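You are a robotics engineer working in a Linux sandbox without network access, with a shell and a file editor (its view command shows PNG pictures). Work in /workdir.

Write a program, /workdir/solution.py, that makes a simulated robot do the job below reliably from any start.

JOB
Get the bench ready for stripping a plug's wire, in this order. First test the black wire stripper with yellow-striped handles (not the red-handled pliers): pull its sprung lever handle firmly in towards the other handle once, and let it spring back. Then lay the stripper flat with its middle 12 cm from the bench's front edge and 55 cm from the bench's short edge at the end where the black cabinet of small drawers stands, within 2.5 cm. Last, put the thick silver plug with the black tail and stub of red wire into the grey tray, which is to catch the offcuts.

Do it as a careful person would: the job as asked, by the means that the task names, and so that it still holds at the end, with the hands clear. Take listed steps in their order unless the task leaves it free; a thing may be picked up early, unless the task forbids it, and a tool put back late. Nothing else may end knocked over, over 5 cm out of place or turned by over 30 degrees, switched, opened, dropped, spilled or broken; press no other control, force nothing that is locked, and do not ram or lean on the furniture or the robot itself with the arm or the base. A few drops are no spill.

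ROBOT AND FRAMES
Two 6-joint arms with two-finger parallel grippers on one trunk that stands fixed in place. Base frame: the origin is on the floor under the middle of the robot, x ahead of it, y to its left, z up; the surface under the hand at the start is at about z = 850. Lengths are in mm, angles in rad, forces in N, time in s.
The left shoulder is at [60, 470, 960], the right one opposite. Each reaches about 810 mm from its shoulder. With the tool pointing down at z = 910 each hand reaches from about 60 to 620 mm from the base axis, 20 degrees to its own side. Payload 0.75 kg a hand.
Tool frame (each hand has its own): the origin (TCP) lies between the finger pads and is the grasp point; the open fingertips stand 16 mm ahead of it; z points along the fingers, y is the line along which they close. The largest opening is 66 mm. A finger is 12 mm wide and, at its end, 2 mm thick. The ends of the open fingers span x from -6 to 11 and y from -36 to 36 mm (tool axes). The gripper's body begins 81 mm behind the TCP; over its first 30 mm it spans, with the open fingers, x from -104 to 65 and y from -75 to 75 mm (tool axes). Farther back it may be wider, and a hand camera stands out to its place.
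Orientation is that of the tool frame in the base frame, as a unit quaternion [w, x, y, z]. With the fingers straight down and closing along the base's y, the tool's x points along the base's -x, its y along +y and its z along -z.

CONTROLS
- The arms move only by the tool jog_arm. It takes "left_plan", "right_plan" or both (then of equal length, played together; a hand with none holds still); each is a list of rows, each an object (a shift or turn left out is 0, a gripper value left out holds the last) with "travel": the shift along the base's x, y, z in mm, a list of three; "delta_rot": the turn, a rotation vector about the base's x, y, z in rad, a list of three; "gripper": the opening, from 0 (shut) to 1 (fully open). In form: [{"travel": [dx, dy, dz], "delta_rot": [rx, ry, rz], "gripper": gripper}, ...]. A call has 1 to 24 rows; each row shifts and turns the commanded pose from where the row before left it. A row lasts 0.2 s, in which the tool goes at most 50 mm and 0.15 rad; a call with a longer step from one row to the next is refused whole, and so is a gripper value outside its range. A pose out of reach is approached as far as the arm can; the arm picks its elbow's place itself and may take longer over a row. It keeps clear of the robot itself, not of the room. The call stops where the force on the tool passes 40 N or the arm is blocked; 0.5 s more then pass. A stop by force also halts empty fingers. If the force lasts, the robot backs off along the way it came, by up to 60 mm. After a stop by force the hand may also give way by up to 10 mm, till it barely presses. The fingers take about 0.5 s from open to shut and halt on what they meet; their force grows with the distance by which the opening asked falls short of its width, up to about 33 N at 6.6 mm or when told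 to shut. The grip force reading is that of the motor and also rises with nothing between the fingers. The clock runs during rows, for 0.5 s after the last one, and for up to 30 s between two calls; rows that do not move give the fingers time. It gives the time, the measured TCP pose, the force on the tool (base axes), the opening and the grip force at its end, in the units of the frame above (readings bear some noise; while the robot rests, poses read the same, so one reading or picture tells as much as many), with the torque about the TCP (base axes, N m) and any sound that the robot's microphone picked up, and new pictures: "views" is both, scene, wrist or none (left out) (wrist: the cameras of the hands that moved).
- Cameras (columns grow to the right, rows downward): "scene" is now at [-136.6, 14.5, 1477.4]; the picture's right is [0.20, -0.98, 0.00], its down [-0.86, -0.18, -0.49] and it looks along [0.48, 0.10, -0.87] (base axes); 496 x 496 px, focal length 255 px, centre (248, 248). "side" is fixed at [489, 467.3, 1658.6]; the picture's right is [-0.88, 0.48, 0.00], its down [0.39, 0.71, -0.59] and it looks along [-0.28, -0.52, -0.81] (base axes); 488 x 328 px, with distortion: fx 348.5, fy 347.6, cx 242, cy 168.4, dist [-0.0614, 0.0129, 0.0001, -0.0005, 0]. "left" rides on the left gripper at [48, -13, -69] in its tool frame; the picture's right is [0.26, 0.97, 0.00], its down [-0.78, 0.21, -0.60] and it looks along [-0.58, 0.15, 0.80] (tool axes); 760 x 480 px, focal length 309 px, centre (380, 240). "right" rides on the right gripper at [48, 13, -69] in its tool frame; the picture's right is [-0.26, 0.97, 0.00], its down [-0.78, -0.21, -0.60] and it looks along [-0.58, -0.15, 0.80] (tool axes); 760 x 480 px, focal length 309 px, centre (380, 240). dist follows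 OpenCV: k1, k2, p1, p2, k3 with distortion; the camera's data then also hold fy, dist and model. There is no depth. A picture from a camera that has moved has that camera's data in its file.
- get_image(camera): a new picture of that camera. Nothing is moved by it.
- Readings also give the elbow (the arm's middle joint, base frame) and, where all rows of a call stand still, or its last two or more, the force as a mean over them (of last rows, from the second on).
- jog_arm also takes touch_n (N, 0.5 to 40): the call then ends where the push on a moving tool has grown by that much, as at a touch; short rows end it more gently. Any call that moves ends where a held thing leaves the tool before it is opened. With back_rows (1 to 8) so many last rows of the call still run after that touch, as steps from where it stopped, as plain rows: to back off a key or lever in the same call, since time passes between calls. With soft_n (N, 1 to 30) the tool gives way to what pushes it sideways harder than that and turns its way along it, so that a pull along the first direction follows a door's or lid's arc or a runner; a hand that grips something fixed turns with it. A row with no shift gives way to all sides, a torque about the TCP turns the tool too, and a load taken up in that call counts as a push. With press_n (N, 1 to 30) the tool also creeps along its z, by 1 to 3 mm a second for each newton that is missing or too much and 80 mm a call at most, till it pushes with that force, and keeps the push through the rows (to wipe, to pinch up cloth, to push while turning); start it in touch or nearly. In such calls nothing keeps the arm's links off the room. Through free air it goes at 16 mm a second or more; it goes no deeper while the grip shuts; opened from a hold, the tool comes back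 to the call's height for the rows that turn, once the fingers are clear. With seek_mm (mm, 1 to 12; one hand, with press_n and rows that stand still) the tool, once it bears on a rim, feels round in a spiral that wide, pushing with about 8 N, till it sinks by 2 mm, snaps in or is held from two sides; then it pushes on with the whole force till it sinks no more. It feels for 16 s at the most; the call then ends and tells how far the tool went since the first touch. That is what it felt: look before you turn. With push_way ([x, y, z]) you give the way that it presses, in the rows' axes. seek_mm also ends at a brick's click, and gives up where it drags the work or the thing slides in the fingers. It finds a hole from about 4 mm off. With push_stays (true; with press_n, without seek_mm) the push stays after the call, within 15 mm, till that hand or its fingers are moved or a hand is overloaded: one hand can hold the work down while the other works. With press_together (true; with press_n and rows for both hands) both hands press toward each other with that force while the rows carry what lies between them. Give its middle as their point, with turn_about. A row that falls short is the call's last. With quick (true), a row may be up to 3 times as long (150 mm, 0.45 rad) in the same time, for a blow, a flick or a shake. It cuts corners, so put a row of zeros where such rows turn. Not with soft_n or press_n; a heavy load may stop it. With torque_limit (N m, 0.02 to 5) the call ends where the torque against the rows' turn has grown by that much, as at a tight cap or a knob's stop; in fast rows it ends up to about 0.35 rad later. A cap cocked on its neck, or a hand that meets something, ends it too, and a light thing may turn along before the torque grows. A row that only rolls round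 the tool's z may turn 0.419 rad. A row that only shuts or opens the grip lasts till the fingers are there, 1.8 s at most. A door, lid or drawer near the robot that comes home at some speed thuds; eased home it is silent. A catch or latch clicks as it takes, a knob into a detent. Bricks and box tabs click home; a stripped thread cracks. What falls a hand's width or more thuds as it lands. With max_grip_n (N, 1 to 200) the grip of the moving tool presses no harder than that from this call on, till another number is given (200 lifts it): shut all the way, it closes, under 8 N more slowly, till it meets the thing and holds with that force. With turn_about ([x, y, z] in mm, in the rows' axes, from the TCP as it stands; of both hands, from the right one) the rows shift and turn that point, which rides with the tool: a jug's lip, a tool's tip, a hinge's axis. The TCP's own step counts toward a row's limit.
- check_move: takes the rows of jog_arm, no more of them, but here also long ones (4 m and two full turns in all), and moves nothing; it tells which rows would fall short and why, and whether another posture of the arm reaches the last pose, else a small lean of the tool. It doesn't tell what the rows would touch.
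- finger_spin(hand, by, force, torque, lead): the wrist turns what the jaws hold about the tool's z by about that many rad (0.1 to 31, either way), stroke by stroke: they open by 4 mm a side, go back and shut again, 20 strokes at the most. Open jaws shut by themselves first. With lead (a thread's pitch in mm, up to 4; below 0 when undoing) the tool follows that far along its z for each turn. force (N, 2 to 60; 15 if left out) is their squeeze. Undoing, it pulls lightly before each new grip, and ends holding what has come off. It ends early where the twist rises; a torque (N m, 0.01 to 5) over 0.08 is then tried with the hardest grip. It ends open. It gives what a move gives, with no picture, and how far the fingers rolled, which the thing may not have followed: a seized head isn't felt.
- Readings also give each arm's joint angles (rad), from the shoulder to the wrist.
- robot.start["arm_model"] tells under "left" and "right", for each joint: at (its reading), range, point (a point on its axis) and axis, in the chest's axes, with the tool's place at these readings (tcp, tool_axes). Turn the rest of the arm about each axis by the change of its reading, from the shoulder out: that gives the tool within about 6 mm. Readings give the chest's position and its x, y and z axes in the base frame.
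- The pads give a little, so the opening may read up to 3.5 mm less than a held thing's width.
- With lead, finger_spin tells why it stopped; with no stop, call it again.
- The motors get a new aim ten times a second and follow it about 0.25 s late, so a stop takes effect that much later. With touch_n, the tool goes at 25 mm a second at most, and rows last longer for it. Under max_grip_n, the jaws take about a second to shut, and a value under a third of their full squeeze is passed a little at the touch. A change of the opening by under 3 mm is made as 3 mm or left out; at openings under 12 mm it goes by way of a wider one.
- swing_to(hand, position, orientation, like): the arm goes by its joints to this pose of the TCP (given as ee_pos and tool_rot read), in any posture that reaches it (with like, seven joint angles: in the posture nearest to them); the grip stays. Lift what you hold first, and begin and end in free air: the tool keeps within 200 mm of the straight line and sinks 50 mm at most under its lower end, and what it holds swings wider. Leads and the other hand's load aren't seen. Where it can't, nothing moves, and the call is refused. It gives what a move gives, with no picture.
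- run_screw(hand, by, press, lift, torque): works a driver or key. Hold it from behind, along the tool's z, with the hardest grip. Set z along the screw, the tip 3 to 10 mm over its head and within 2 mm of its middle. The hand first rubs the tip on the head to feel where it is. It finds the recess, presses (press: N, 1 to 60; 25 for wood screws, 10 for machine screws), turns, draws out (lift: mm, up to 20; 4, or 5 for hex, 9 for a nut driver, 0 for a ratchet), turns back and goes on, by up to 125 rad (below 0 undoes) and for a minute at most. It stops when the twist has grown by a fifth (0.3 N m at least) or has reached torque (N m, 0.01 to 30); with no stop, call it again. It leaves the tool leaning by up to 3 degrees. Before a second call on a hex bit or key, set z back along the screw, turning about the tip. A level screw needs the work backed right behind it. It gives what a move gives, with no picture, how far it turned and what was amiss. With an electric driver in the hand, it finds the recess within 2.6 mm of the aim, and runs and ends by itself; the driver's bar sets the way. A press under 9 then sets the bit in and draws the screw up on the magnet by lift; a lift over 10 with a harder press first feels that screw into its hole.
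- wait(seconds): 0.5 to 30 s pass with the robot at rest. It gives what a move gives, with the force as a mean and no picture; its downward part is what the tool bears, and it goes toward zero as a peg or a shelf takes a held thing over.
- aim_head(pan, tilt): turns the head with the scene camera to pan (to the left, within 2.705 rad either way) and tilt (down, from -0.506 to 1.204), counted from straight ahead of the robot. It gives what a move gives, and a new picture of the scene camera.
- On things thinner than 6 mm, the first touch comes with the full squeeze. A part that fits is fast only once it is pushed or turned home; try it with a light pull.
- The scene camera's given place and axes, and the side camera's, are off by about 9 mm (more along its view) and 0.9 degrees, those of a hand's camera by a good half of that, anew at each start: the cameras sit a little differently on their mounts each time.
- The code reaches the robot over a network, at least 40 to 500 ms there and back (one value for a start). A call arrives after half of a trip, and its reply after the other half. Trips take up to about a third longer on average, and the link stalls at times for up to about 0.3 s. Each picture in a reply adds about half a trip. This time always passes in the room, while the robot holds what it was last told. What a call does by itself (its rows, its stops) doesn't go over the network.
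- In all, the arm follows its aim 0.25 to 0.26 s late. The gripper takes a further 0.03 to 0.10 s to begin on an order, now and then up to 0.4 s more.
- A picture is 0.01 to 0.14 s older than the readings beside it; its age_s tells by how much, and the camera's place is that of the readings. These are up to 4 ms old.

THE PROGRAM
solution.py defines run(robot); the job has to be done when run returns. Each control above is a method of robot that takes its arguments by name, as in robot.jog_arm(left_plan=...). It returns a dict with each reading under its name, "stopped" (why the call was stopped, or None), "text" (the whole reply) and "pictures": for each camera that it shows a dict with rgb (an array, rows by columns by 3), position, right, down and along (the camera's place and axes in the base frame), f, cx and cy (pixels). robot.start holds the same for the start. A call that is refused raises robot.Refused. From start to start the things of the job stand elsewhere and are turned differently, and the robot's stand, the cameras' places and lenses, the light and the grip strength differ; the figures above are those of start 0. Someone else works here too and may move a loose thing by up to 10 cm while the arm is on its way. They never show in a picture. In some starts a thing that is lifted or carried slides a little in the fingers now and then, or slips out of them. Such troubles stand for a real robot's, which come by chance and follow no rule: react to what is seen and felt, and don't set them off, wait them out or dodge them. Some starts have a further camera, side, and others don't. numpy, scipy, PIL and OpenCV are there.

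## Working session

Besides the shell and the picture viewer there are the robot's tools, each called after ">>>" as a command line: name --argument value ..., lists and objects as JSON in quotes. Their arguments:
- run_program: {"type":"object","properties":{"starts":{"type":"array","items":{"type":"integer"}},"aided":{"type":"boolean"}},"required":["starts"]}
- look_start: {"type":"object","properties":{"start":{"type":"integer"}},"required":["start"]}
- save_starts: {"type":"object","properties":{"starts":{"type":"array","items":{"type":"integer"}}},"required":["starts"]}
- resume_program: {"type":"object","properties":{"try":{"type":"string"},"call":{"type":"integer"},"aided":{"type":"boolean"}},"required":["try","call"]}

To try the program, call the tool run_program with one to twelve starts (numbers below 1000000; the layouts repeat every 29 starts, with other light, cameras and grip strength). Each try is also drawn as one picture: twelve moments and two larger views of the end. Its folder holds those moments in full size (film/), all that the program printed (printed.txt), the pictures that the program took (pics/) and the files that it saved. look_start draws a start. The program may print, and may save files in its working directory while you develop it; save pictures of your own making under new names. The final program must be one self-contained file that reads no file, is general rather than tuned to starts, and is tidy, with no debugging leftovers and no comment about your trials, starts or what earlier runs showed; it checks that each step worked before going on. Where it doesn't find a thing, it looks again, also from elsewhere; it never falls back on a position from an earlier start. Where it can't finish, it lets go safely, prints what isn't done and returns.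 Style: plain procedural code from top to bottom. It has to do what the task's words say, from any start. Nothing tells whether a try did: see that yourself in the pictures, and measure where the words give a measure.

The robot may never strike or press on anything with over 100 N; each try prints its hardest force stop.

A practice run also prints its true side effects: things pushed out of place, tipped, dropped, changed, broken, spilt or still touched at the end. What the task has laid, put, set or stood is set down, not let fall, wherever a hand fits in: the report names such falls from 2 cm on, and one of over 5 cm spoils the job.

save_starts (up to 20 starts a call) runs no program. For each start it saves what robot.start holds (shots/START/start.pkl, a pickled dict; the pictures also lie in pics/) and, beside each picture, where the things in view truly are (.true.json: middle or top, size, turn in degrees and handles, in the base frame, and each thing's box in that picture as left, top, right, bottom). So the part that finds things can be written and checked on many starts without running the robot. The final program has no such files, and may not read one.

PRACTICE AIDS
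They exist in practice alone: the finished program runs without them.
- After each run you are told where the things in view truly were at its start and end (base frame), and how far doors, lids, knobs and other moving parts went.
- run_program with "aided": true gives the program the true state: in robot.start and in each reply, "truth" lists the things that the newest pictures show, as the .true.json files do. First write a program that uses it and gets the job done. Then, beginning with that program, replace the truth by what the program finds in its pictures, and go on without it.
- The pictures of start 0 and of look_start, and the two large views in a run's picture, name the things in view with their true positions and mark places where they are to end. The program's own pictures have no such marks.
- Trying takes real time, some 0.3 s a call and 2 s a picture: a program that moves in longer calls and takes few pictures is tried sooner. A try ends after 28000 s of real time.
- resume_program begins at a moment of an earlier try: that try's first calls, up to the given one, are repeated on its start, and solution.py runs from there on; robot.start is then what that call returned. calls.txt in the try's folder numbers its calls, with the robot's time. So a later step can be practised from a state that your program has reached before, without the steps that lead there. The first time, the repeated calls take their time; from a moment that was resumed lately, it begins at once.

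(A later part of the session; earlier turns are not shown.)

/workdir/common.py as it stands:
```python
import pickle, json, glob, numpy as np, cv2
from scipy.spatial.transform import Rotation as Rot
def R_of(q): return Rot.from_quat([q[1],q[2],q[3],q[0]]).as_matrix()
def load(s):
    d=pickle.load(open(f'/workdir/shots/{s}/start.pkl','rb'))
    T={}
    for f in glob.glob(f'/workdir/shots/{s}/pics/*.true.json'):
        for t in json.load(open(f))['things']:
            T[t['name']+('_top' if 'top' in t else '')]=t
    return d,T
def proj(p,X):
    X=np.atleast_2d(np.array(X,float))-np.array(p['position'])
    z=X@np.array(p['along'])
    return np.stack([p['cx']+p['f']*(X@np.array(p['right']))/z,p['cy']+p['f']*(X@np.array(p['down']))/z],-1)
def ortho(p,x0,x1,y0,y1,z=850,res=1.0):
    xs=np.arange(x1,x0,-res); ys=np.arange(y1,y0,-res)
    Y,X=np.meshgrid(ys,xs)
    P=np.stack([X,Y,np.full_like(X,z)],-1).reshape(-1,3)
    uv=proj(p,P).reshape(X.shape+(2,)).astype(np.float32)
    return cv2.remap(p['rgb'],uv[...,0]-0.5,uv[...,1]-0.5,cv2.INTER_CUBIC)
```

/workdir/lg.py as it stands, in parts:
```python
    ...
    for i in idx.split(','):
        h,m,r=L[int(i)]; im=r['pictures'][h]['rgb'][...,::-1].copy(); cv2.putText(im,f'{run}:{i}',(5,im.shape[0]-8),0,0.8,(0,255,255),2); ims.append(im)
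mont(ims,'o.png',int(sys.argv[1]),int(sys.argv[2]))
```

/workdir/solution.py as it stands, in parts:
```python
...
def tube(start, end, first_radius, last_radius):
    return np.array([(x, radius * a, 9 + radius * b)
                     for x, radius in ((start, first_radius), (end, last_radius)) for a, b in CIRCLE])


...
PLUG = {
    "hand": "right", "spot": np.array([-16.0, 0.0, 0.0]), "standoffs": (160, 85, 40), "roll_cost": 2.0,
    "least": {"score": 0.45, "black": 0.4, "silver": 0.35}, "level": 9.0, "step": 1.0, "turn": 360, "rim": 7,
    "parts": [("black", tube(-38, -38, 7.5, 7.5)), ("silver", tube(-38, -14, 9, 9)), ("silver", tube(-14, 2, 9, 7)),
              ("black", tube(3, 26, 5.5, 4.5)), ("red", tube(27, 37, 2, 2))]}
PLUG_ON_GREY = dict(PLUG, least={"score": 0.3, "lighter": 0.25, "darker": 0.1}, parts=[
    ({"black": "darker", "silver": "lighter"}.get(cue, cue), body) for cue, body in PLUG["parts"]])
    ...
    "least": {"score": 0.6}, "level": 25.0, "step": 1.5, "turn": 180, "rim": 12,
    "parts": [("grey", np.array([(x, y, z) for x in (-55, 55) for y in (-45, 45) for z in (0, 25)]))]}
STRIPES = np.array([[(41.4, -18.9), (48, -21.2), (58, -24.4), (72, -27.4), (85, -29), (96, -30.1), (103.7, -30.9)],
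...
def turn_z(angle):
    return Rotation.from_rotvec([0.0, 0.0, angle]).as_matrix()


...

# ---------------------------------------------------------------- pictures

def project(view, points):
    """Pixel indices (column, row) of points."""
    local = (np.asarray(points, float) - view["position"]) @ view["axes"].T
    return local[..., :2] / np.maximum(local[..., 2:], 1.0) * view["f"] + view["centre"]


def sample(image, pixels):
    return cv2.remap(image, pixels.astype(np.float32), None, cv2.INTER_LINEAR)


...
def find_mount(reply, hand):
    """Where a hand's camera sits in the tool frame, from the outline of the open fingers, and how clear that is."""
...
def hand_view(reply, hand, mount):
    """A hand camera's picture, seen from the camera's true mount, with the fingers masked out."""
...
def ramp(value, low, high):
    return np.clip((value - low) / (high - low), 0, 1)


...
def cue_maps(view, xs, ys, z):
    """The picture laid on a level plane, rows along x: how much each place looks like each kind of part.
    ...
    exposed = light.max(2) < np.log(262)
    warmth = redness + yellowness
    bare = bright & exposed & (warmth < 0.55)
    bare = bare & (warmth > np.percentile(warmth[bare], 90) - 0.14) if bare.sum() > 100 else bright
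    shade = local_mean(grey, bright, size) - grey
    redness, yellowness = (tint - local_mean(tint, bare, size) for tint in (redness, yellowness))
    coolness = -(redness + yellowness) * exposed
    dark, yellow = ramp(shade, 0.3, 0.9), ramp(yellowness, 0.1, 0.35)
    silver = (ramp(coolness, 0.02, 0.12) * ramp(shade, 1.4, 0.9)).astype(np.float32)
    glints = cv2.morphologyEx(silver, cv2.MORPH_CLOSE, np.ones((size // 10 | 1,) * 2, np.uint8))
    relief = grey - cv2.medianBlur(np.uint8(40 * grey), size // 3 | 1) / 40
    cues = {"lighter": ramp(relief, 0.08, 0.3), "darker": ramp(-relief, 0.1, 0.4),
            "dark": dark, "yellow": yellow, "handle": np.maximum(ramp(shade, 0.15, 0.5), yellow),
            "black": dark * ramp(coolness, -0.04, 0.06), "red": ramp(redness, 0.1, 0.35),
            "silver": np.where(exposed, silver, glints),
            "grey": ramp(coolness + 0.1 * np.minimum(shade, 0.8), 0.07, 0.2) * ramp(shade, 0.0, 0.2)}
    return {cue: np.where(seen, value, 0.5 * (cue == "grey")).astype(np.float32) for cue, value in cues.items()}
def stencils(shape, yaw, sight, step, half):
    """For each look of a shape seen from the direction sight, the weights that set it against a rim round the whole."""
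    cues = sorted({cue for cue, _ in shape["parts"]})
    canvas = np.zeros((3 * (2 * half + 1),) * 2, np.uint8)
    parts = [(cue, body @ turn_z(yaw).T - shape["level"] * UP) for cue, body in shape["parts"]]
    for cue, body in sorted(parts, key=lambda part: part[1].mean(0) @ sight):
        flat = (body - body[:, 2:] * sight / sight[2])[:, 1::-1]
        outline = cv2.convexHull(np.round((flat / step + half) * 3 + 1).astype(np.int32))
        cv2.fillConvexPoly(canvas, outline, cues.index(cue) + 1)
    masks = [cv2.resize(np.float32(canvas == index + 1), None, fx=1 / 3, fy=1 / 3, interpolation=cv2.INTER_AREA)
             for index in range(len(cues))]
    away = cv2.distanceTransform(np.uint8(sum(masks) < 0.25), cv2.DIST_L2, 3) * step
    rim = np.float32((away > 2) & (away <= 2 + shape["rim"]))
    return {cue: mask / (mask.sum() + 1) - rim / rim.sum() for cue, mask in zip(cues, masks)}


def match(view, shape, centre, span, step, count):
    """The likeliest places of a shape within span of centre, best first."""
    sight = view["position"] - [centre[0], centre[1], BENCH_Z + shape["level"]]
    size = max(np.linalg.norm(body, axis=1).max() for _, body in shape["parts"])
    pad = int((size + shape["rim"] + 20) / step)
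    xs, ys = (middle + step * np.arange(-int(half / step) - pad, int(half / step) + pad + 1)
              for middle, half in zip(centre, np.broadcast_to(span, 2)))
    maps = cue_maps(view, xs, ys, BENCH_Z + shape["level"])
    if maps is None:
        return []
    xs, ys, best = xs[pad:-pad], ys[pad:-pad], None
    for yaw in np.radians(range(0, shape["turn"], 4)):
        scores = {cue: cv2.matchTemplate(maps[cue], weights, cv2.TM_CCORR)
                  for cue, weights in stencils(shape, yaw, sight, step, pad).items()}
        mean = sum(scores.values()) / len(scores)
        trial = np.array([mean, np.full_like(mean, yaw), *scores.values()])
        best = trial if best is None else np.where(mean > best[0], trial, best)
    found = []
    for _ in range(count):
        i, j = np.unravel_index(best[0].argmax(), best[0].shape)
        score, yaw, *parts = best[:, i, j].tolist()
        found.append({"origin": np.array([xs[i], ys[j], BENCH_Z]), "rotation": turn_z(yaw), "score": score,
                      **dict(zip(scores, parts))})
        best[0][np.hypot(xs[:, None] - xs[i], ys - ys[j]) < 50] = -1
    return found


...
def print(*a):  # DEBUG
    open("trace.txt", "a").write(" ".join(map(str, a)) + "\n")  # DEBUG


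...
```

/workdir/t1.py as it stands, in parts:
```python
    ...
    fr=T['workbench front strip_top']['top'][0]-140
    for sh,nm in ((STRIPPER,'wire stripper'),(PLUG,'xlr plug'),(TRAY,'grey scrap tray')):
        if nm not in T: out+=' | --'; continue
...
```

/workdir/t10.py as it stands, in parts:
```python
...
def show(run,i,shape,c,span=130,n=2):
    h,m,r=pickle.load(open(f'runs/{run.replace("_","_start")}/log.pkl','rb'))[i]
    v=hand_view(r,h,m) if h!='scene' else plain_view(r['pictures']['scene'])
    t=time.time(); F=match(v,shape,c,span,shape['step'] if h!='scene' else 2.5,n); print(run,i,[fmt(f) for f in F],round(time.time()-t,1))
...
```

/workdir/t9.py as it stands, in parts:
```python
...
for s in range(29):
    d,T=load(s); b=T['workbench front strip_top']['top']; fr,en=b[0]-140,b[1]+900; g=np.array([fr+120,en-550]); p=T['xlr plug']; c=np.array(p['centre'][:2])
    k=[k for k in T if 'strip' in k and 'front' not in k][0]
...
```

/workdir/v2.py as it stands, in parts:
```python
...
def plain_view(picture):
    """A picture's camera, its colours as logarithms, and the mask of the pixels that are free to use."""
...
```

```bash
cd /workdir && sed -i 's/np.array(\[(x, y, z) for x in (-55, 55) for y in (-45, 45) for z in (0, 25)\])/np.array([(x, y, 25) for x in (-55, 55) for y in (-45, 45)])/' solution.py && cat > t11.py <<'E'
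import pickle,sys
from solution import *
from builtins import print
cols=[]
for run,i,c,yaw,sh in (('007_24',19,(523,-4),86,PLUG),('007_24',20,(526,0),86,PLUG),('007_24',23,(528,0),84,PLUG),('007_12',24,(519,-123),164,PLUG),('007_8',20,(525,6),144,PLUG),('007_8',24,(468,-254),-92,PLUG_ON_GREY),('007_24',28,(438,-239),92,PLUG_ON_GREY)):
    h,m,r=pickle.load(open(f'runs/{run.replace("_","_start")}/log.pkl','rb'))[i]; v=hand_view(r,h,m)
    xs=np.arange(-160,161,1.)+c[0]; ys=np.arange(-160,161,1.)+c[1]; M=cue_maps(v,xs,ys,859)
    px=project(v,np.stack(np.meshgrid(xs,ys,[859],indexing='ij'),-1)[:,:,0]); im=sample(r['pictures'][h]['rgb'],px)
    sight=v['position']-[*c,859]; print(sight/sight[2]); st=stencils(sh,np.radians(yaw),sight,1.0,160)
    K=('red','silver','black') if sh is PLUG else ('red','lighter','darker')
    A=np.dstack([M[k]*255 for k in K]); B=np.dstack([np.clip(st[k]/st[k].max(),0,1)*255 for k in K])
    cols.append(np.vstack([a[95:225,95:225] for a in (im,A,B)]).astype(np.uint8))
cv2.imwrite('o.png',cv2.resize(np.hstack(cols)[...,::-1],None,fx=2,fy=2,interpolation=cv2.INTER_CUBIC))
E
python t11.py
```

```text
[-0.25788524 -0.9640006   1.        ]
[-0.37240111 -1.12878023  1.        ]
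[-0.56843143 -1.58149961  1.        ]
[-0.57930319  0.11825089  1.        ]
[-0.67872102 -0.11775941  1.        ]
[-0.14634605 -0.3189996   1.        ]
[-0.00622639 -0.43252747  1.        ]
```

View /workdir/o.png

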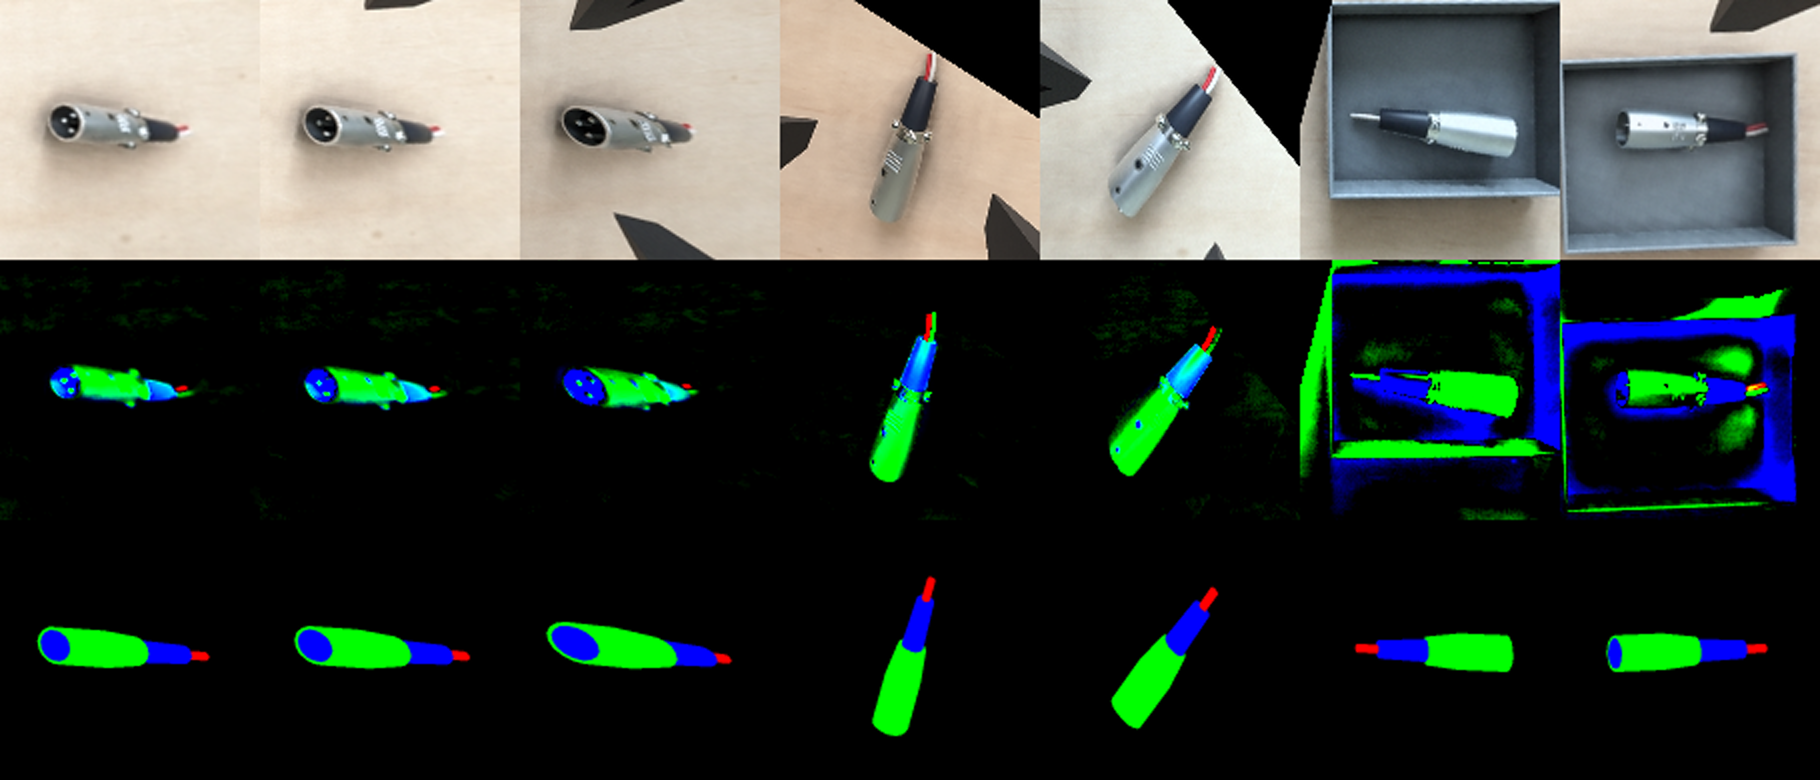

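```bash
cd /workdir && python - <<'E'
from common import *
d,T=load(3); print(T['xlr plug'])
s=open('solution.py').read()
s=s.replace("flat = (body - body[:, 2:] * sight / sight[2])[:, 1::-1]","flat = (body - body[:, 2:] * (sight - body) / (sight[2] - body[:, 2:]))[:, 1::-1]")
s=s.replace("(x, radius * a, 9 + radius * b)","(x, radius * a, 7.5 - 0.07 * x + radius * b)")
s=s.replace('''    silver = (ramp(coolness, 0.02, 0.12) * ramp(shade, 1.4, 0.9)).astype(np.float32)''','''    silver = np.float32(ramp(coolness, 0.02, 0.12) * ramp(shade, 1.2, 0.7))''')
open('solution.py','w').write(s)
E
cat > t12.py <<'E'
import pickle,sys
from solution import *
from builtins import print
from common import load
def both(v,c,yaw,tag):
    out=[]
    shape=PLUG; step=1.0; sight=v['position']-[c[0],c[1],859]; pad=66
    xs,ys=(m+np.arange(-40-pad,41+pad,1.) for m in c[:2]); M=cue_maps(v,xs,ys,859)
    for y0 in (yaw,yaw+180):
        best=(-1,)
        for y in range(int(y0)-20,int(y0)+21,4):
            sc={k:cv2.matchTemplate(M[k],w,cv2.TM_CCORR) for k,w in stencils(shape,np.radians(y),sight,step,pad).items()}
            m=sum(sc.values())/3; ij=np.unravel_index(m.argmax(),m.shape)
            if m[ij]>best[0]: best=(round(float(m[ij]),2),[int(a)-40 for a in ij],y-int(y0),[round(float(s[ij]),2) for s in sc.values()])
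        out.append(best)
    u=turn_z(np.radians(yaw))[:,0]
    print(tag,round(sight@u/sight[2],1),*out, '<<<' if out[0][0]-out[1][0]<0.1 else '')
for run,ii,c,yaw in (('007_24',range(19,26),(532,8),80),('007_8',range(18,21),(523,8),137),('007_12',range(22,25),(519,-125),168)):
    L=pickle.load(open(f'runs/{run.replace("_","_start")}/log.pkl','rb'))
    for i in ii:
        h,m,r=L[i]; both(hand_view(r,h,m),c,yaw,f'{run}:{i}')
for s in range(40):
    d,T=load(s); m,_=find_mount(d,'right'); v=hand_view(d,'right',m); c=np.array(T['xlr plug']['centre']); u=turn_z(np.radians(T['xlr plug']['yaw']))[:,0]
    if sample(v['free'],project(v,[c-45*u,c,c+45*u])[None]).min()>.9: both(v,c,T['xlr plug']['yaw'],s)
E
python t12.py
```

```text
{'name': 'xlr plug', 'centre': [316.0, -49.0, 858.0], 'size': [76.0, 19.0, 19.0], 'yaw': 65.0, 'tilt': 6, 'foot_top_z': [844.0, 872.0]}
007_24:19 -1.1 (0.46, [-12, -16], 4, [0.46, 0.33, 0.58]) (0.31, [-12, -37], 8, [0.41, -0.0, 0.53]) 
007_24:20 -1.2 (0.45, [-6, -8], 4, [0.69, -0.0, 0.66]) (0.33, [-9, -36], 4, [0.44, 0.0, 0.54]) 
007_24:21 -1.0 (0.49, [-12, -16], 4, [0.46, 0.42, 0.58]) (0.31, [-12, -38], 8, [0.4, -0.0, 0.54]) 
007_24:22 -1.1 (0.48, [-9, -16], 4, [0.44, 0.44, 0.57]) (0.32, [-9, -37], 4, [0.41, -0.0, 0.55]) 
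007_24:23 -1.8 (0.41, [-3, -6], 4, [0.62, 0.0, 0.63]) (0.33, [-5, -33], 4, [0.54, 0.0, 0.44]) <<<
007_24:24 -1.6 (0.42, [-2, -6], 4, [0.61, -0.0, 0.66]) (0.32, [-4, -34], 4, [0.49, -0.0, 0.48]) <<<
007_24:25 -2.3 (0.38, [2, -6], 0, [0.65, -0.0, 0.49]) (0.28, [-1, -31], 0, [0.54, -0.0, 0.3]) <<<
007_8:18 0.3 (0.76, [7, -3], 8, [0.85, 0.67, 0.76]) (0.29, [33, -24], 8, [0.05, 0.0, 0.81]) 
007_8:19 0.3 (0.76, [4, -3], 4, [0.84, 0.62, 0.82]) (0.27, [32, -22], 12, [0.03, -0.0, 0.79]) 
007_8:20 0.4 (0.77, [3, -2], 4, [0.83, 0.62, 0.85]) (0.28, [31, -22], 8, [0.03, -0.0, 0.8]) 
007_12:22 0.5 (0.73, [-1, 10], -4, [0.94, 0.53, 0.73]) (0.31, [30, 1], -4, [0.15, -0.0, 0.79]) 
007_12:23 0.6 (0.73, [-2, 4], -4, [0.92, 0.55, 0.74]) (0.31, [30, -5], -4, [0.14, -0.0, 0.79]) 
007_12:24 0.6 (0.76, [0, 2], -4, [0.95, 0.56, 0.75]) (0.29, [33, -9], -8, [0.09, 0.0, 0.77]) 
0 0.2 (0.76, [3, -4], 0, [0.72, 0.6, 0.94]) (0.28, [10, -36], 8, [0.0, -0.0, 0.84]) 
1 0.1 (0.76, [10, 5], 4, [0.76, 0.59, 0.94]) (0.23, [20, -24], 16, [-0.04, -0.0, 0.73]) 
3 0.0 (0.68, [3, 12], 4, [0.74, 0.38, 0.91]) (0.29, [-9, -19], 4, [0.01, -0.0, 0.87]) 
5 -0.5 (0.51, [-13, 3], 0, [0.68, 0.0, 0.85]) (0.25, [-26, 32], -4, [0.05, 0.0, 0.71]) 
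6 -0.1 (0.7, [-5, 1], 0, [0.79, 0.6, 0.71]) (0.28, [-20, 29], -8, [0.1, -0.0, 0.74]) 
7 -0.9 (0.46, [-8, -3], 0, [0.37, 0.5, 0.51]) (0.22, [-32, -5], 0, [0.32, -0.01, 0.35]) 
9 -0.6 (0.63, [3, -21], 4, [0.61, 0.57, 0.7]) (0.28, [-24, -24], 4, [0.27, -0.0, 0.58]) 
11 -0.2 (0.75, [9, 0], 0, [0.75, 0.62, 0.89]) (0.27, [15, 33], 0, [-0.03, -0.0, 0.83]) 
12 0.9 (0.78, [-8, -4], 0, [0.89, 0.75, 0.69]) (0.37, [22, -12], 0, [0.33, 0.0, 0.77]) 
13 -0.5 (0.64, [5, -14], 8, [0.67, 0.56, 0.69]) (0.23, [-10, -39], 0, [0.02, 0.0, 0.66]) 
14 0.3 (0.64, [1, 2], -4, [0.8, 0.35, 0.79]) (0.33, [33, 1], -12, [0.15, 0.0, 0.83]) 
16 0.2 (0.6, [-19, 3], 0, [0.89, 0.3, 0.62]) (0.22, [-40, 2], 4, [0.67, -0.0, -0.02]) 
17 0.9 (0.64, [8, 12], 0, [0.92, 0.26, 0.74]) (0.37, [37, 19], -4, [0.36, -0.0, 0.76]) 
18 -0.3 (0.6, [7, 17], 0, [0.81, 0.06, 0.93]) (0.22, [12, -8], 12, [0.77, 0.0, -0.11]) 
19 -0.5 (0.63, [-15, 4], 4, [0.65, 0.52, 0.72]) (0.24, [-40, -7], 8, [0.14, -0.0, 0.58]) 
20 0.3 (0.7, [-7, 8], 0, [0.88, 0.57, 0.66]) (0.26, [21, -10], 0, [0.09, -0.0, 0.69]) 
22 -0.3 (0.75, [-11, -13], 0, [0.78, 0.64, 0.82]) (0.25, [-35, -39], 4, [-0.06, 0.0, 0.82]) 
23 -1.0 (0.45, [-25, 4], 0, [0.6, 0.0, 0.75]) (0.24, [-40, 3], 0, [0.38, 0.0, 0.35]) 
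24 -0.3 (0.65, [-14, -8], 12, [0.71, 0.45, 0.8]) (0.27, [-13, -38], 16, [0.03, 0.0, 0.8]) 
25 0.8 (0.67, [9, -17], 0, [0.88, 0.33, 0.81]) (0.39, [37, -24], 0, [0.36, -0.0, 0.81]) 
26 0.7 (0.81, [7, 3], 4, [0.91, 0.7, 0.83]) (0.35, [33, -17], 8, [0.25, -0.0, 0.81]) 
27 0.0 (0.72, [-3, -7], 4, [0.8, 0.6, 0.76]) (0.29, [-32, -23], 4, [0.04, -0.0, 0.84]) 
28 -0.4 (0.72, [5, -5], 4, [0.73, 0.6, 0.82]) (0.27, [-24, -19], 4, [0.07, -0.0, 0.74]) 
29 0.2 (0.74, [2, -6], 0, [0.72, 0.57, 0.94]) (0.29, [9, -38], 8, [0.04, -0.0, 0.83]) 
30 0.3 (0.78, [13, 4], 4, [0.81, 0.58, 0.94]) (0.24, [23, -25], 16, [0.03, -0.0, 0.7]) 
32 0.0 (0.71, [2, 10], 4, [0.74, 0.54, 0.84]) (0.28, [-11, -21], 4, [0.02, -0.0, 0.82]) 
33 0.0 (0.65, [0, 15], 0, [0.61, 0.43, 0.9]) (0.3, [25, 36], -4, [0.02, 0.0, 0.87]) 
34 -0.5 (0.5, [-15, 3], 0, [0.68, -0.0, 0.84]) (0.25, [-26, 38], -16, [-0.07, 0.0, 0.8]) 
36 -0.8 (0.55, [-3, -4], 0, [0.54, 0.24, 0.88]) (0.31, [-32, -6], 0, [0.22, -0.0, 0.71]) 
38 -0.5 (0.56, [6, -24], 0, [0.76, 0.11, 0.82]) (0.29, [-25, -26], -4, [0.17, 0.0, 0.69]) 
```

```bash
cd /workdir && sed -i 's/7.5 - 0.07 \* x + radius/8 - 0.1 * x + radius/' solution.py && python t12.py | head -7 && cat > t13.py <<'E'
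import pickle,sys
from solution import *
from builtins import print
from common import load
def rep(v,T,centres,tag):
    c=np.array(T['xlr plug']['centre']); tr=np.array(T['grey scrap tray']['centre']); fr=T['workbench front strip_top']['top'][0]-140
    for cen in centres:
        for f in match(v,PLUG,cen,130,1.0,4):
            o=f['origin']
            if f['score']>0.36 and f['black']>0.3 and f['silver']>0.4 and np.linalg.norm((o-c)[:2])>40:
                print(tag,'fromtray',(o-tr)[:2].round(),'depth',round(o[0]-fr),[round(f[k],2) for k in ('score','black','red','silver')])
for s in range(0,40,2):
    d,T=load(s); m,_=find_mount(d,'right'); v=hand_view(d,'right',m); c=np.array(T['xlr plug']['centre'])
    rep(v,T,[c,(560,-150)],s)
for s,ii in ((24,(15,16,17,19,20,28)),(8,(15,16,18,19,24)),(12,(19,20,22,23))):
    L=pickle.load(open(f'runs/007_start{s}/log.pkl','rb')); d,T=load(s)
    for i in ii:
        h,m,r=L[i]; rep(hand_view(r,h,m),T,[(560,-250),(560,-50),(380,-50),(380,-250)],f'{s}:{i}')
E
python t13.py
```

```text
007_24:19 -1.1 (0.49, [-12, -16], 4, [0.5, 0.37, 0.6]) (0.3, [-13, -38], 8, [0.4, -0.0, 0.51]) 
007_24:20 -1.2 (0.49, [-8, -15], 4, [0.51, 0.38, 0.58]) (0.32, [-9, -36], 4, [0.43, 0.0, 0.51]) 
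007_24:21 -1.0 (0.53, [-11, -15], 4, [0.59, 0.37, 0.62]) (0.31, [-12, -38], 8, [0.39, -0.0, 0.53]) 
007_24:22 -1.1 (0.52, [-8, -15], 4, [0.57, 0.37, 0.62]) (0.31, [-9, -38], 8, [0.4, -0.0, 0.53]) 
007_24:23 -1.8 (0.43, [-2, -9], 0, [0.69, -0.0, 0.61]) (0.31, [-6, -34], 4, [0.51, 0.0, 0.42]) 
007_24:24 -1.6 (0.46, [-5, -16], 4, [0.44, 0.39, 0.55]) (0.31, [-5, -35], 4, [0.47, 0.0, 0.45]) 
007_24:25 -2.3 (0.39, [1, -8], 0, [0.68, -0.0, 0.5]) (0.27, [-1, -32], 4, [0.51, 0.0, 0.3]) 
0 fromtray [-12.  46.] depth 168 [0.37, 0.7, -0.0, 0.41]
0 fromtray [290. 184.] depth 470 [0.55, 0.38, 0.83, 0.43]
4 fromtray [284. 204.] depth 464 [0.58, 0.52, 0.77, 0.46]
6 fromtray [260. 166.] depth 440 [0.56, 0.4, 0.86, 0.43]
10 fromtray [272. 182.] depth 452 [0.59, 0.48, 0.85, 0.43]
14 fromtray [290. 162.] depth 470 [0.59, 0.49, 0.85, 0.43]
14 fromtray [235.  63.] depth 415 [0.37, 0.66, -0.0, 0.45]
16 fromtray [-58. -11.] depth 122 [0.38, 0.5, -0.0, 0.66]
16 fromtray [236. 171.] depth 416 [0.58, 0.4, 0.87, 0.47]
20 fromtray [261. 180.] depth 441 [0.58, 0.45, 0.86, 0.44]
28 fromtray [14. 45.] depth 194 [0.38, 0.46, 0.0, 0.67]
28 fromtray [-21. -22.] depth 159 [0.36, 0.56, 0.0, 0.53]
28 fromtray [290. 188.] depth 470 [0.57, 0.46, 0.82, 0.44]
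30 fromtray [266.  96.] depth 446 [0.38, 0.68, -0.0, 0.46]
36 fromtray [269. 185.] depth 449 [0.57, 0.44, 0.84, 0.44]
38 fromtray [281. 158.] depth 461 [0.6, 0.5, 0.87, 0.43]
24:15 fromtray [-14. -58.] depth 166 [0.42, 0.75, -0.0, 0.51]
24:15 fromtray [-17.  43.] depth 163 [0.41, 0.79, 0.0, 0.45]
24:15 fromtray [-21.  43.] depth 159 [0.4, 0.74, 0.0, 0.46]
24:15 fromtray [-17. -58.] depth 163 [0.4, 0.71, 0.0, 0.5]
24:16 fromtray [240.  61.] depth 420 [0.38, 0.68, -0.0, 0.46]
24:16 fromtray [28. 33.] depth 208 [0.37, 0.63, 0.0, 0.5]
24:16 fromtray [-27. -49.] depth 153 [0.39, 0.63, -0.0, 0.55]
24:16 fromtray [28. 33.] depth 208 [0.37, 0.6, 0.0, 0.5]
24:16 fromtray [-200.   -4.] depth -20 [0.36, 0.47, -0.0, 0.62]
24:17 fromtray [28. 35.] depth 208 [0.39, 0.7, 0.0, 0.46]
24:17 fromtray [240.  57.] depth 420 [0.37, 0.69, 0.0, 0.42]
24:17 fromtray [-20. -49.] depth 160 [0.37, 0.58, 0.0, 0.51]
24:17 fromtray [-199.    4.] depth -19 [0.42, 0.43, -0.0, 0.83]
24:17 fromtray [-24. -49.] depth 156 [0.39, 0.63, 0.0, 0.55]
24:17 fromtray [32. 34.] depth 212 [0.37, 0.59, 0.0, 0.51]
24:28 fromtray [35. 37.] depth 215 [0.38, 0.65, 0.0, 0.5]
24:28 fromtray [-18. -46.] depth 162 [0.37, 0.58, -0.0, 0.53]
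24:28 fromtray [240.  54.] depth 420 [0.37, 0.67, -0.0, 0.43]
24:28 fromtray [-198.    5.] depth -18 [0.42, 0.5, -0.0, 0.74]
24:28 fromtray [-20. -46.] depth 160 [0.38, 0.56, 0.0, 0.57]
8:15 fromtray [-14. -46.] depth 166 [0.43, 0.77, 0.0, 0.52]
8:15 fromtray [37. 36.] depth 217 [0.36, 0.63, 0.0, 0.46]
8:15 fromtray [-16. -46.] depth 164 [0.41, 0.72, -0.0, 0.49]
8:16 fromtray [-15. -47.] depth 165 [0.43, 0.78, -0.0, 0.53]
8:16 fromtray [36. 38.] depth 216 [0.38, 0.69, -0.0, 0.46]
8:16 fromtray [-12. -46.] depth 168 [0.4, 0.68, 0.0, 0.51]
8:16 fromtray [39. 38.] depth 219 [0.36, 0.59, -0.0, 0.5]
8:24 fromtray [ -9. -47.] depth 171 [0.4, 0.68, -0.0, 0.54]
8:24 fromtray [ 37. -17.] depth 217 [0.37, 0.6, 0.0, 0.51]
8:24 fromtray [-11. -47.] depth 169 [0.36, 0.58, 0.0, 0.51]
12:19 fromtray [-20. -31.] depth 160 [0.41, 0.72, -0.0, 0.51]
12:19 fromtray [-200.   10.] depth -20 [0.41, 0.62, 0.0, 0.59]
12:19 fromtray [-25. -30.] depth 155 [0.4, 0.67, 0.0, 0.54]
12:19 fromtray [42. 48.] depth 222 [0.36, 0.57, -0.0, 0.51]
12:20 fromtray [-20. -34.] depth 160 [0.41, 0.72, -0.0, 0.51]
12:20 fromtray [-27. -33.] depth 153 [0.4, 0.69, 0.0, 0.52]
12:23 fromtray [-5. 70.] depth 175 [0.37, 0.43, -0.0, 0.66]
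```

```bash
cd /workdir && python - <<'E'
s=open('solution.py').read()
s=s.replace('''    """For each look of a shape seen from the direction sight, the weights that set it against a rim round the whole."""
''','''    """A shape as the camera at sight sees it: weights for the parts of each look, and for a rim round the whole."""
''')
s=s.replace('''    return {cue: mask / (mask.sum() + 1) - rim / rim.sum() for cue, mask in zip(cues, masks)}''','''    return {cue: mask / (mask.sum() + 1) for cue, mask in zip(cues, masks)}, rim / rim.sum()''')
s=s.replace('''    for yaw in np.radians(range(0, shape["turn"], 4)):
        scores = {cue: cv2.matchTemplate(maps[cue], weights, cv2.TM_CCORR)
                  for cue, weights in stencils(shape, yaw, sight, step, pad).items()}
''','''    anything = np.max([maps[cue] for cue, _ in shape["parts"]], axis=0)
    for yaw in np.radians(range(0, shape["turn"], 4)):
        masks, rim = stencils(shape, yaw, sight, step, pad)
        clutter = cv2.matchTemplate(anything, rim, cv2.TM_CCORR)
        scores = {cue: cv2.matchTemplate(maps[cue], mask, cv2.TM_CCORR) - clutter for cue, mask in masks.items()}
''')
open('solution.py','w').write(s)
t=open('t12.py').read()
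t=t.replace("sc={k:cv2.matchTemplate(M[k],w,cv2.TM_CCORR) for k,w in stencils(shape,np.radians(y),sight,step,pad).items()}","mk,rim=stencils(shape,np.radians(y),sight,step,pad); cl=cv2.matchTemplate(np.max([M[k] for k in mk],0),rim,cv2.TM_CCORR); sc={k:cv2.matchTemplate(M[k],w,cv2.TM_CCORR)-cl for k,w in mk.items()}")
open('t12.py','w').write(t)
t=open('t13.py').read().replace("f['score']>0.36 and f['black']>0.3 and f['silver']>0.4","f['score']>0.25 and f['black']>0.2 and f['silver']>0.25")
open('t13.py','w').write(t)
E
python t12.py | cut -c1-110 | awk '{ if ($3 ~ /0\.[0-5]/) print}'; python t13.py; python t10.py | sed -n '16,$p'
```

```text
007_24:19 -1.1 (0.49, [-12, -15], 4, [0.54, 0.31, 0.61]) (0.3, [-13, -38], 8, [0.39, -0.0, 0.51]) 
007_24:20 -1.2 (0.49, [-8, -15], 4, [0.51, 0.38, 0.58]) (0.31, [-8, -36], 8, [0.44, -0.0, 0.51]) 
007_24:21 -1.0 (0.52, [-11, -15], 4, [0.59, 0.36, 0.62]) (0.3, [-12, -38], 8, [0.39, -0.0, 0.52]) 
007_24:22 -1.1 (0.52, [-8, -15], 4, [0.57, 0.37, 0.62]) (0.31, [-9, -38], 8, [0.4, -0.0, 0.53]) 
007_24:23 -1.8 (0.43, [-3, -10], 0, [0.67, -0.0, 0.62]) (0.31, [-6, -35], 0, [0.52, -0.01, 0.4]) 
007_24:24 -1.6 (0.45, [-5, -16], 4, [0.43, 0.38, 0.54]) (0.3, [-4, -35], 4, [0.47, -0.0, 0.44]) 
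007_24:25 -2.3 (0.38, [-1, -7], 4, [0.66, -0.01, 0.49]) (0.26, [-1, -32], 4, [0.51, -0.02, 0.29]) 
5 -0.5 (0.51, [-13, 3], 0, [0.69, -0.0, 0.83]) (0.21, [-27, 32], -4, [0.04, -0.06, 0.66]) 
7 -0.9 (0.47, [-8, -3], 0, [0.4, 0.51, 0.5]) (0.2, [-32, -5], 4, [0.3, -0.02, 0.32]) 
18 -0.3 (0.59, [6, 18], 4, [0.8, 0.08, 0.9]) (0.17, [6, 40], -20, [0.02, -0.08, 0.56]) 
23 -1.0 (0.46, [-30, 4], 4, [0.5, 0.18, 0.72]) (0.22, [-40, 3], 0, [0.35, -0.02, 0.32]) 
34 -0.5 (0.5, [-15, 3], 0, [0.66, -0.02, 0.85]) (0.2, [-27, 38], -16, [-0.08, -0.08, 0.75]) 
36 -0.8 (0.57, [-3, -4], 0, [0.57, 0.24, 0.89]) (0.29, [-32, -6], 0, [0.21, -0.02, 0.68]) 
38 -0.5 (0.57, [5, -24], 0, [0.77, 0.14, 0.81]) (0.26, [-25, -26], -4, [0.17, -0.04, 0.64]) 
24:17 fromtray [-198.    3.] depth -18 [0.31, 0.39, -0.15, 0.68]
24:28 fromtray [-198.    5.] depth -18 [0.35, 0.5, -0.1, 0.65]
tray
007_24 28 [([450.0, -252.0], 92, [0.89, 0.89])] 0.1
007_24 28 [([438.0, -238.0], 92, [0.45, 0.58, 0.38, 0.41]), ([408.0, -295.0], 88, [0.2, 0.6, 0.14, -0.15])] 0.6
007_8 24 [([453.0, -250.0], 88, [0.79, 0.79])] 0.1
007_8 24 [([468.0, -256.0], -92, [0.41, 0.7, 0.7, -0.18]), ([408.0, -278.0], 80, [0.19, 0.55, 0.13, -0.11])] 0.6
007_12 28 [([447.0, -290.0], 84, [0.83, 0.83])] 0.1
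007_12 28 [([453.0, -285.0], -96, [0.53, 0.69, 0.64, 0.25]), ([402.0, -289.0], -88, [0.25, 0.8, 0.09, -0.16])] 0.6
007_14 -1 [([402.0, -196.0], 84, [0.77, 0.77])] 0.1
007_14 -1 [([402.0, -199.0], -96, [0.45, 0.44, 0.53, 0.37]), ([355.0, -217.0], 72, [0.24, 0.71, 0.12, -0.13])] 0.6
007_24 17 [([446.0, -254.0], 92, [0.91, 0.91])] 0.1
007_24 17 [([400.0, -237.0], -76, [0.25, 0.67, 0.26, -0.19]), ([481.0, -190.0], -96, [0.2, 0.77, -0.08, -0.08])] 0.6
007_8 16 [([453.0, -250.0], 88, [0.85, 0.85])] 0.1
007_8 16 [([492.0, -210.0], 108, [0.21, 0.55, 0.27, -0.2]), ([404.0, -190.0], -28, [0.18, 0.77, -0.09, -0.15])] 0.6
007_12 20 [([448.0, -291.0], 84, [0.84, 0.84])] 0.1
007_12 20 [([405.0, -288.0], -88, [0.24, 0.77, 0.1, -0.16]), ([494.0, -254.0], 100, [0.2, 0.64, 0.14, -0.16])] 0.6
scene
007_24 18 [([542.0, 2.0], 84, [0.39, 0.25, 0.38, 0.53]), ([605.0, -358.0], 104, [0.23, -0.01, 0.73, -0.01]), ([588.0, -298.0], -72, [0.22, -0.04, 0.74, -0.03])] 0.3
007_24 18 [([450.0, -235.0], 0, [0.71, 0.71]), ([640.0, 392.0], 12, [0.57, 0.57]), ([450.0, -285.0], 0, [0.43, 0.43])] 0.1
007_24 18 [([382.0, 22.0], 84, [0.58, 0.67, 0.65, 0.41]), ([428.0, 162.0], -116, [0.26, -0.11, 0.5, 0.38]), ([375.0, 170.0], -76, [0.25, -0.11, 0.51, 0.36])] 1.1
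007_8 17 [([522.0, -2.0], 136, [0.44, 0.68, -0.08, 0.73]), ([650.0, 205.0], -88, [0.2, 0.0, 0.0, 0.59]), ([622.0, -130.0], 8, [0.19, -0.1, 0.76, -0.1])] 0.4
007_8 17 [([442.0, -252.0], 88, [0.77, 0.77]), ([635.0, 365.0], 8, [0.59, 0.59]), ([650.0, -200.0], 20, [0.36, 0.36])] 0.1
007_8 17 [([372.0, 18.0], 80, [0.5, 0.54, 0.62, 0.35]), ([572.0, 142.0], 72, [0.25, -0.39, 0.55, 0.6]), ([428.0, 160.0], -120, [0.21, -0.18, 0.46, 0.35])] 1.2
007_12 21 [([538.0, -128.0], 164, [0.39, 0.6, -0.06, 0.63]), ([438.0, -52.0], 108, [0.14, 0.69, -0.17, -0.1]), ([625.0, -205.0], -36, [0.13, -0.01, 0.42, -0.01])] 0.4
007_12 21 [([462.0, -300.0], 88, [0.71, 0.71]), ([642.0, 338.0], 96, [0.58, 0.58]), ([412.0, -295.0], 84, [0.34, 0.34])] 0.1
007_12 21 [([412.0, -30.0], 140, [0.68, 0.64, 0.75, 0.66]), ([315.0, 90.0], -60, [0.27, -0.11, 0.45, 0.48]), ([278.0, 45.0], -16, [0.26, 0.01, 0.37, 0.4])] 1.2
007_14 0 [([402.0, 248.0], -100, [0.25, 0.75, -0.09, 0.08]), ([275.0, -380.0], -44, [0.22, -0.03, -0.03, 0.73]), ([578.0, -58.0], 8, [0.2, -0.1, 0.47, 0.22])] 0.4
007_14 0 [([390.0, -208.0], 88, [0.76, 0.76]), ([572.0, 428.0], 16, [0.58, 0.58]), ([528.0, 405.0], 28, [0.31, 0.31])] 0.1
007_14 0 [([408.0, 258.0], 80, [0.53, 0.62, 0.66, 0.32]), ([528.0, 195.0], 80, [0.25, -0.4, 0.56, 0.58]), ([415.0, 415.0], -84, [0.22, -0.13, 0.44, 0.34])] 1.2
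006_3 0 [([320.0, -55.0], 68, [0.37, 0.56, 0.02, 0.54]), ([600.0, 260.0], -80, [0.21, -0.0, -0.0, 0.62]), ([590.0, -88.0], 28, [0.19, -0.09, 0.75, -0.09])] 0.4
006_3 0 [([405.0, -202.0], 88, [0.79, 0.79]), ([580.0, 420.0], 12, [0.59, 0.59]), ([600.0, -145.0], 4, [0.36, 0.36])] 0.1
006_3 0 [([338.0, 275.0], 80, [0.66, 0.65, 0.71, 0.61]), ([392.0, 415.0], -120, [0.29, -0.15, 0.51, 0.52]), ([340.0, 425.0], -80, [0.27, -0.15, 0.5, 0.46])] 1.3
```

```bash
cd /workdir && grep -n "guess\|scene\|see" runs/007_start14/trace.txt | tail -22; cat > t14.py <<'E'
from t10 import *
L=pickle.load(open('runs/007_start14/log.pkl','rb'))
I=[i for i,l in enumerate(L) if l[0]=='scene']; print(I)
for i in I: show('007_14',i,PLUG,(390,0),(210,520),5); show('007_14',i,PLUG,(343,-104),20,1)
r=L[I[-1]][2]; v=plain_view(r['pictures']['scene'])
xs=np.arange(100,700,2.5); ys=np.arange(-600,600,2.5); M=cue_maps(v,xs,ys,859)
px=project(v,np.stack(np.meshgrid(xs,ys,[859],indexing='ij'),-1)[:,:,0]); im=sample(r['pictures']['scene']['rgb'],px)
A=np.dstack([M[k]*255 for k in ('red','silver','black')])
cv2.imwrite('o.png',cv2.resize(np.vstack([im,A]).astype(np.uint8)[...,::-1],None,fx=2.5,fy=2.5,interpolation=cv2.INTER_CUBIC))
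E
python t14.py
```

```text
54:  see [413. 262.] 80 [0.62, 0.51, 0.84, 0.51]
76:  see [322.  84.] 80 [0.66, 0.59, 0.87, 0.53]
81:  see [334.  70.] 80 [0.64, 0.69, 0.73, 0.51]
86:  scene 14
87:  guess [ 392. -208.] 0.77
90:  see [ 406. -198.] 84 [0.85, 0.85]
93:  see [ 404. -196.] 81 [0.78, 0.78]
95:  scene 17
96:  guess [302.  60.] 0.39
97:  guess [ 182. -520.] 0.33
100:  see [ 188. -468.] 160 [0.44, 0.71, 0.0, 0.62]
101:  see [  79. -443.] 164 [0.32, 0.41, 0.0, 0.54]
102:  see [ 185. -518.] 156 [0.28, 0.54, 0.0, 0.3]
103:  guess [544. 448.] 0.32
104:  guess [ 342. -112.] 0.32
107:  see [ 349. -100.] -176 [0.79, 0.84, 0.61, 0.91]
110:  see [346. -98.] -176 [0.71, 0.74, 0.48, 0.91]
113:  see [346. -98.] -176 [0.68, 0.74, 0.44, 0.86]
129:  see [ 400. -178.] 84 [0.38, 0.38]
130:  see [ 389. -227.] 75 [0.28, 0.28]
131:  see [ 437. -212.] 138 [0.01, 0.01]
139:  see [ 402. -196.] 84 [0.77, 0.77]
[0, 1, 14, 17]
007_14 0 [([402.0, 248.0], -100, [0.25, 0.75, -0.09, 0.08]), ([275.0, -380.0], -44, [0.22, -0.03, -0.03, 0.73]), ([578.0, -58.0], 8, [0.2, -0.1, 0.47, 0.22]), ([595.0, 265.0], -80, [0.19, 0.0, 0.0, 0.57]), ([338.0, -112.0], -164, [0.17, 0.47, -0.15, 0.2])] 0.4
007_14 0 [([338.0, -112.0], -160, [0.14, 0.35, -0.02, 0.1])] 0.2
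007_14 1 [([402.0, 248.0], -100, [0.28, 0.82, -0.09, 0.12]), ([595.0, 265.0], -80, [0.19, -0.0, -0.0, 0.57]), ([592.0, -82.0], 52, [0.15, -0.18, 0.43, 0.2]), ([592.0, 2.0], -16, [0.15, -0.16, 0.54, 0.06]), ([548.0, 420.0], 104, [0.12, 0.29, -0.44, 0.5])] 0.4
007_14 1 [([338.0, -114.0], -172, [0.15, 0.35, -0.02, 0.11])] 0.2
007_14 14 [([595.0, 265.0], -80, [0.2, -0.0, -0.0, 0.59]), ([302.0, 50.0], -48, [0.19, 0.17, -0.05, 0.45]), ([578.0, -62.0], 12, [0.14, -0.15, 0.42, 0.14]), ([415.0, 90.0], 72, [0.14, -0.0, -0.0, 0.41]), ([340.0, -470.0], -8, [0.13, -0.0, -0.0, 0.41])] 0.4
007_14 14 [([340.0, -114.0], -176, [0.12, 0.27, -0.01, 0.1])] 0.2
007_14 17 [([595.0, 265.0], -80, [0.19, 0.0, 0.0, 0.58]), ([580.0, -60.0], 8, [0.19, -0.07, 0.47, 0.17]), ([405.0, 88.0], 40, [0.17, -0.01, -0.01, 0.54]), ([242.0, 122.0], 72, [0.16, -0.08, -0.08, 0.63]), ([422.0, 18.0], 20, [0.13, -0.11, -0.11, 0.61])] 0.4
007_14 17 [([340.0, -112.0], -168, [0.13, 0.33, -0.03, 0.08])] 0.2
```

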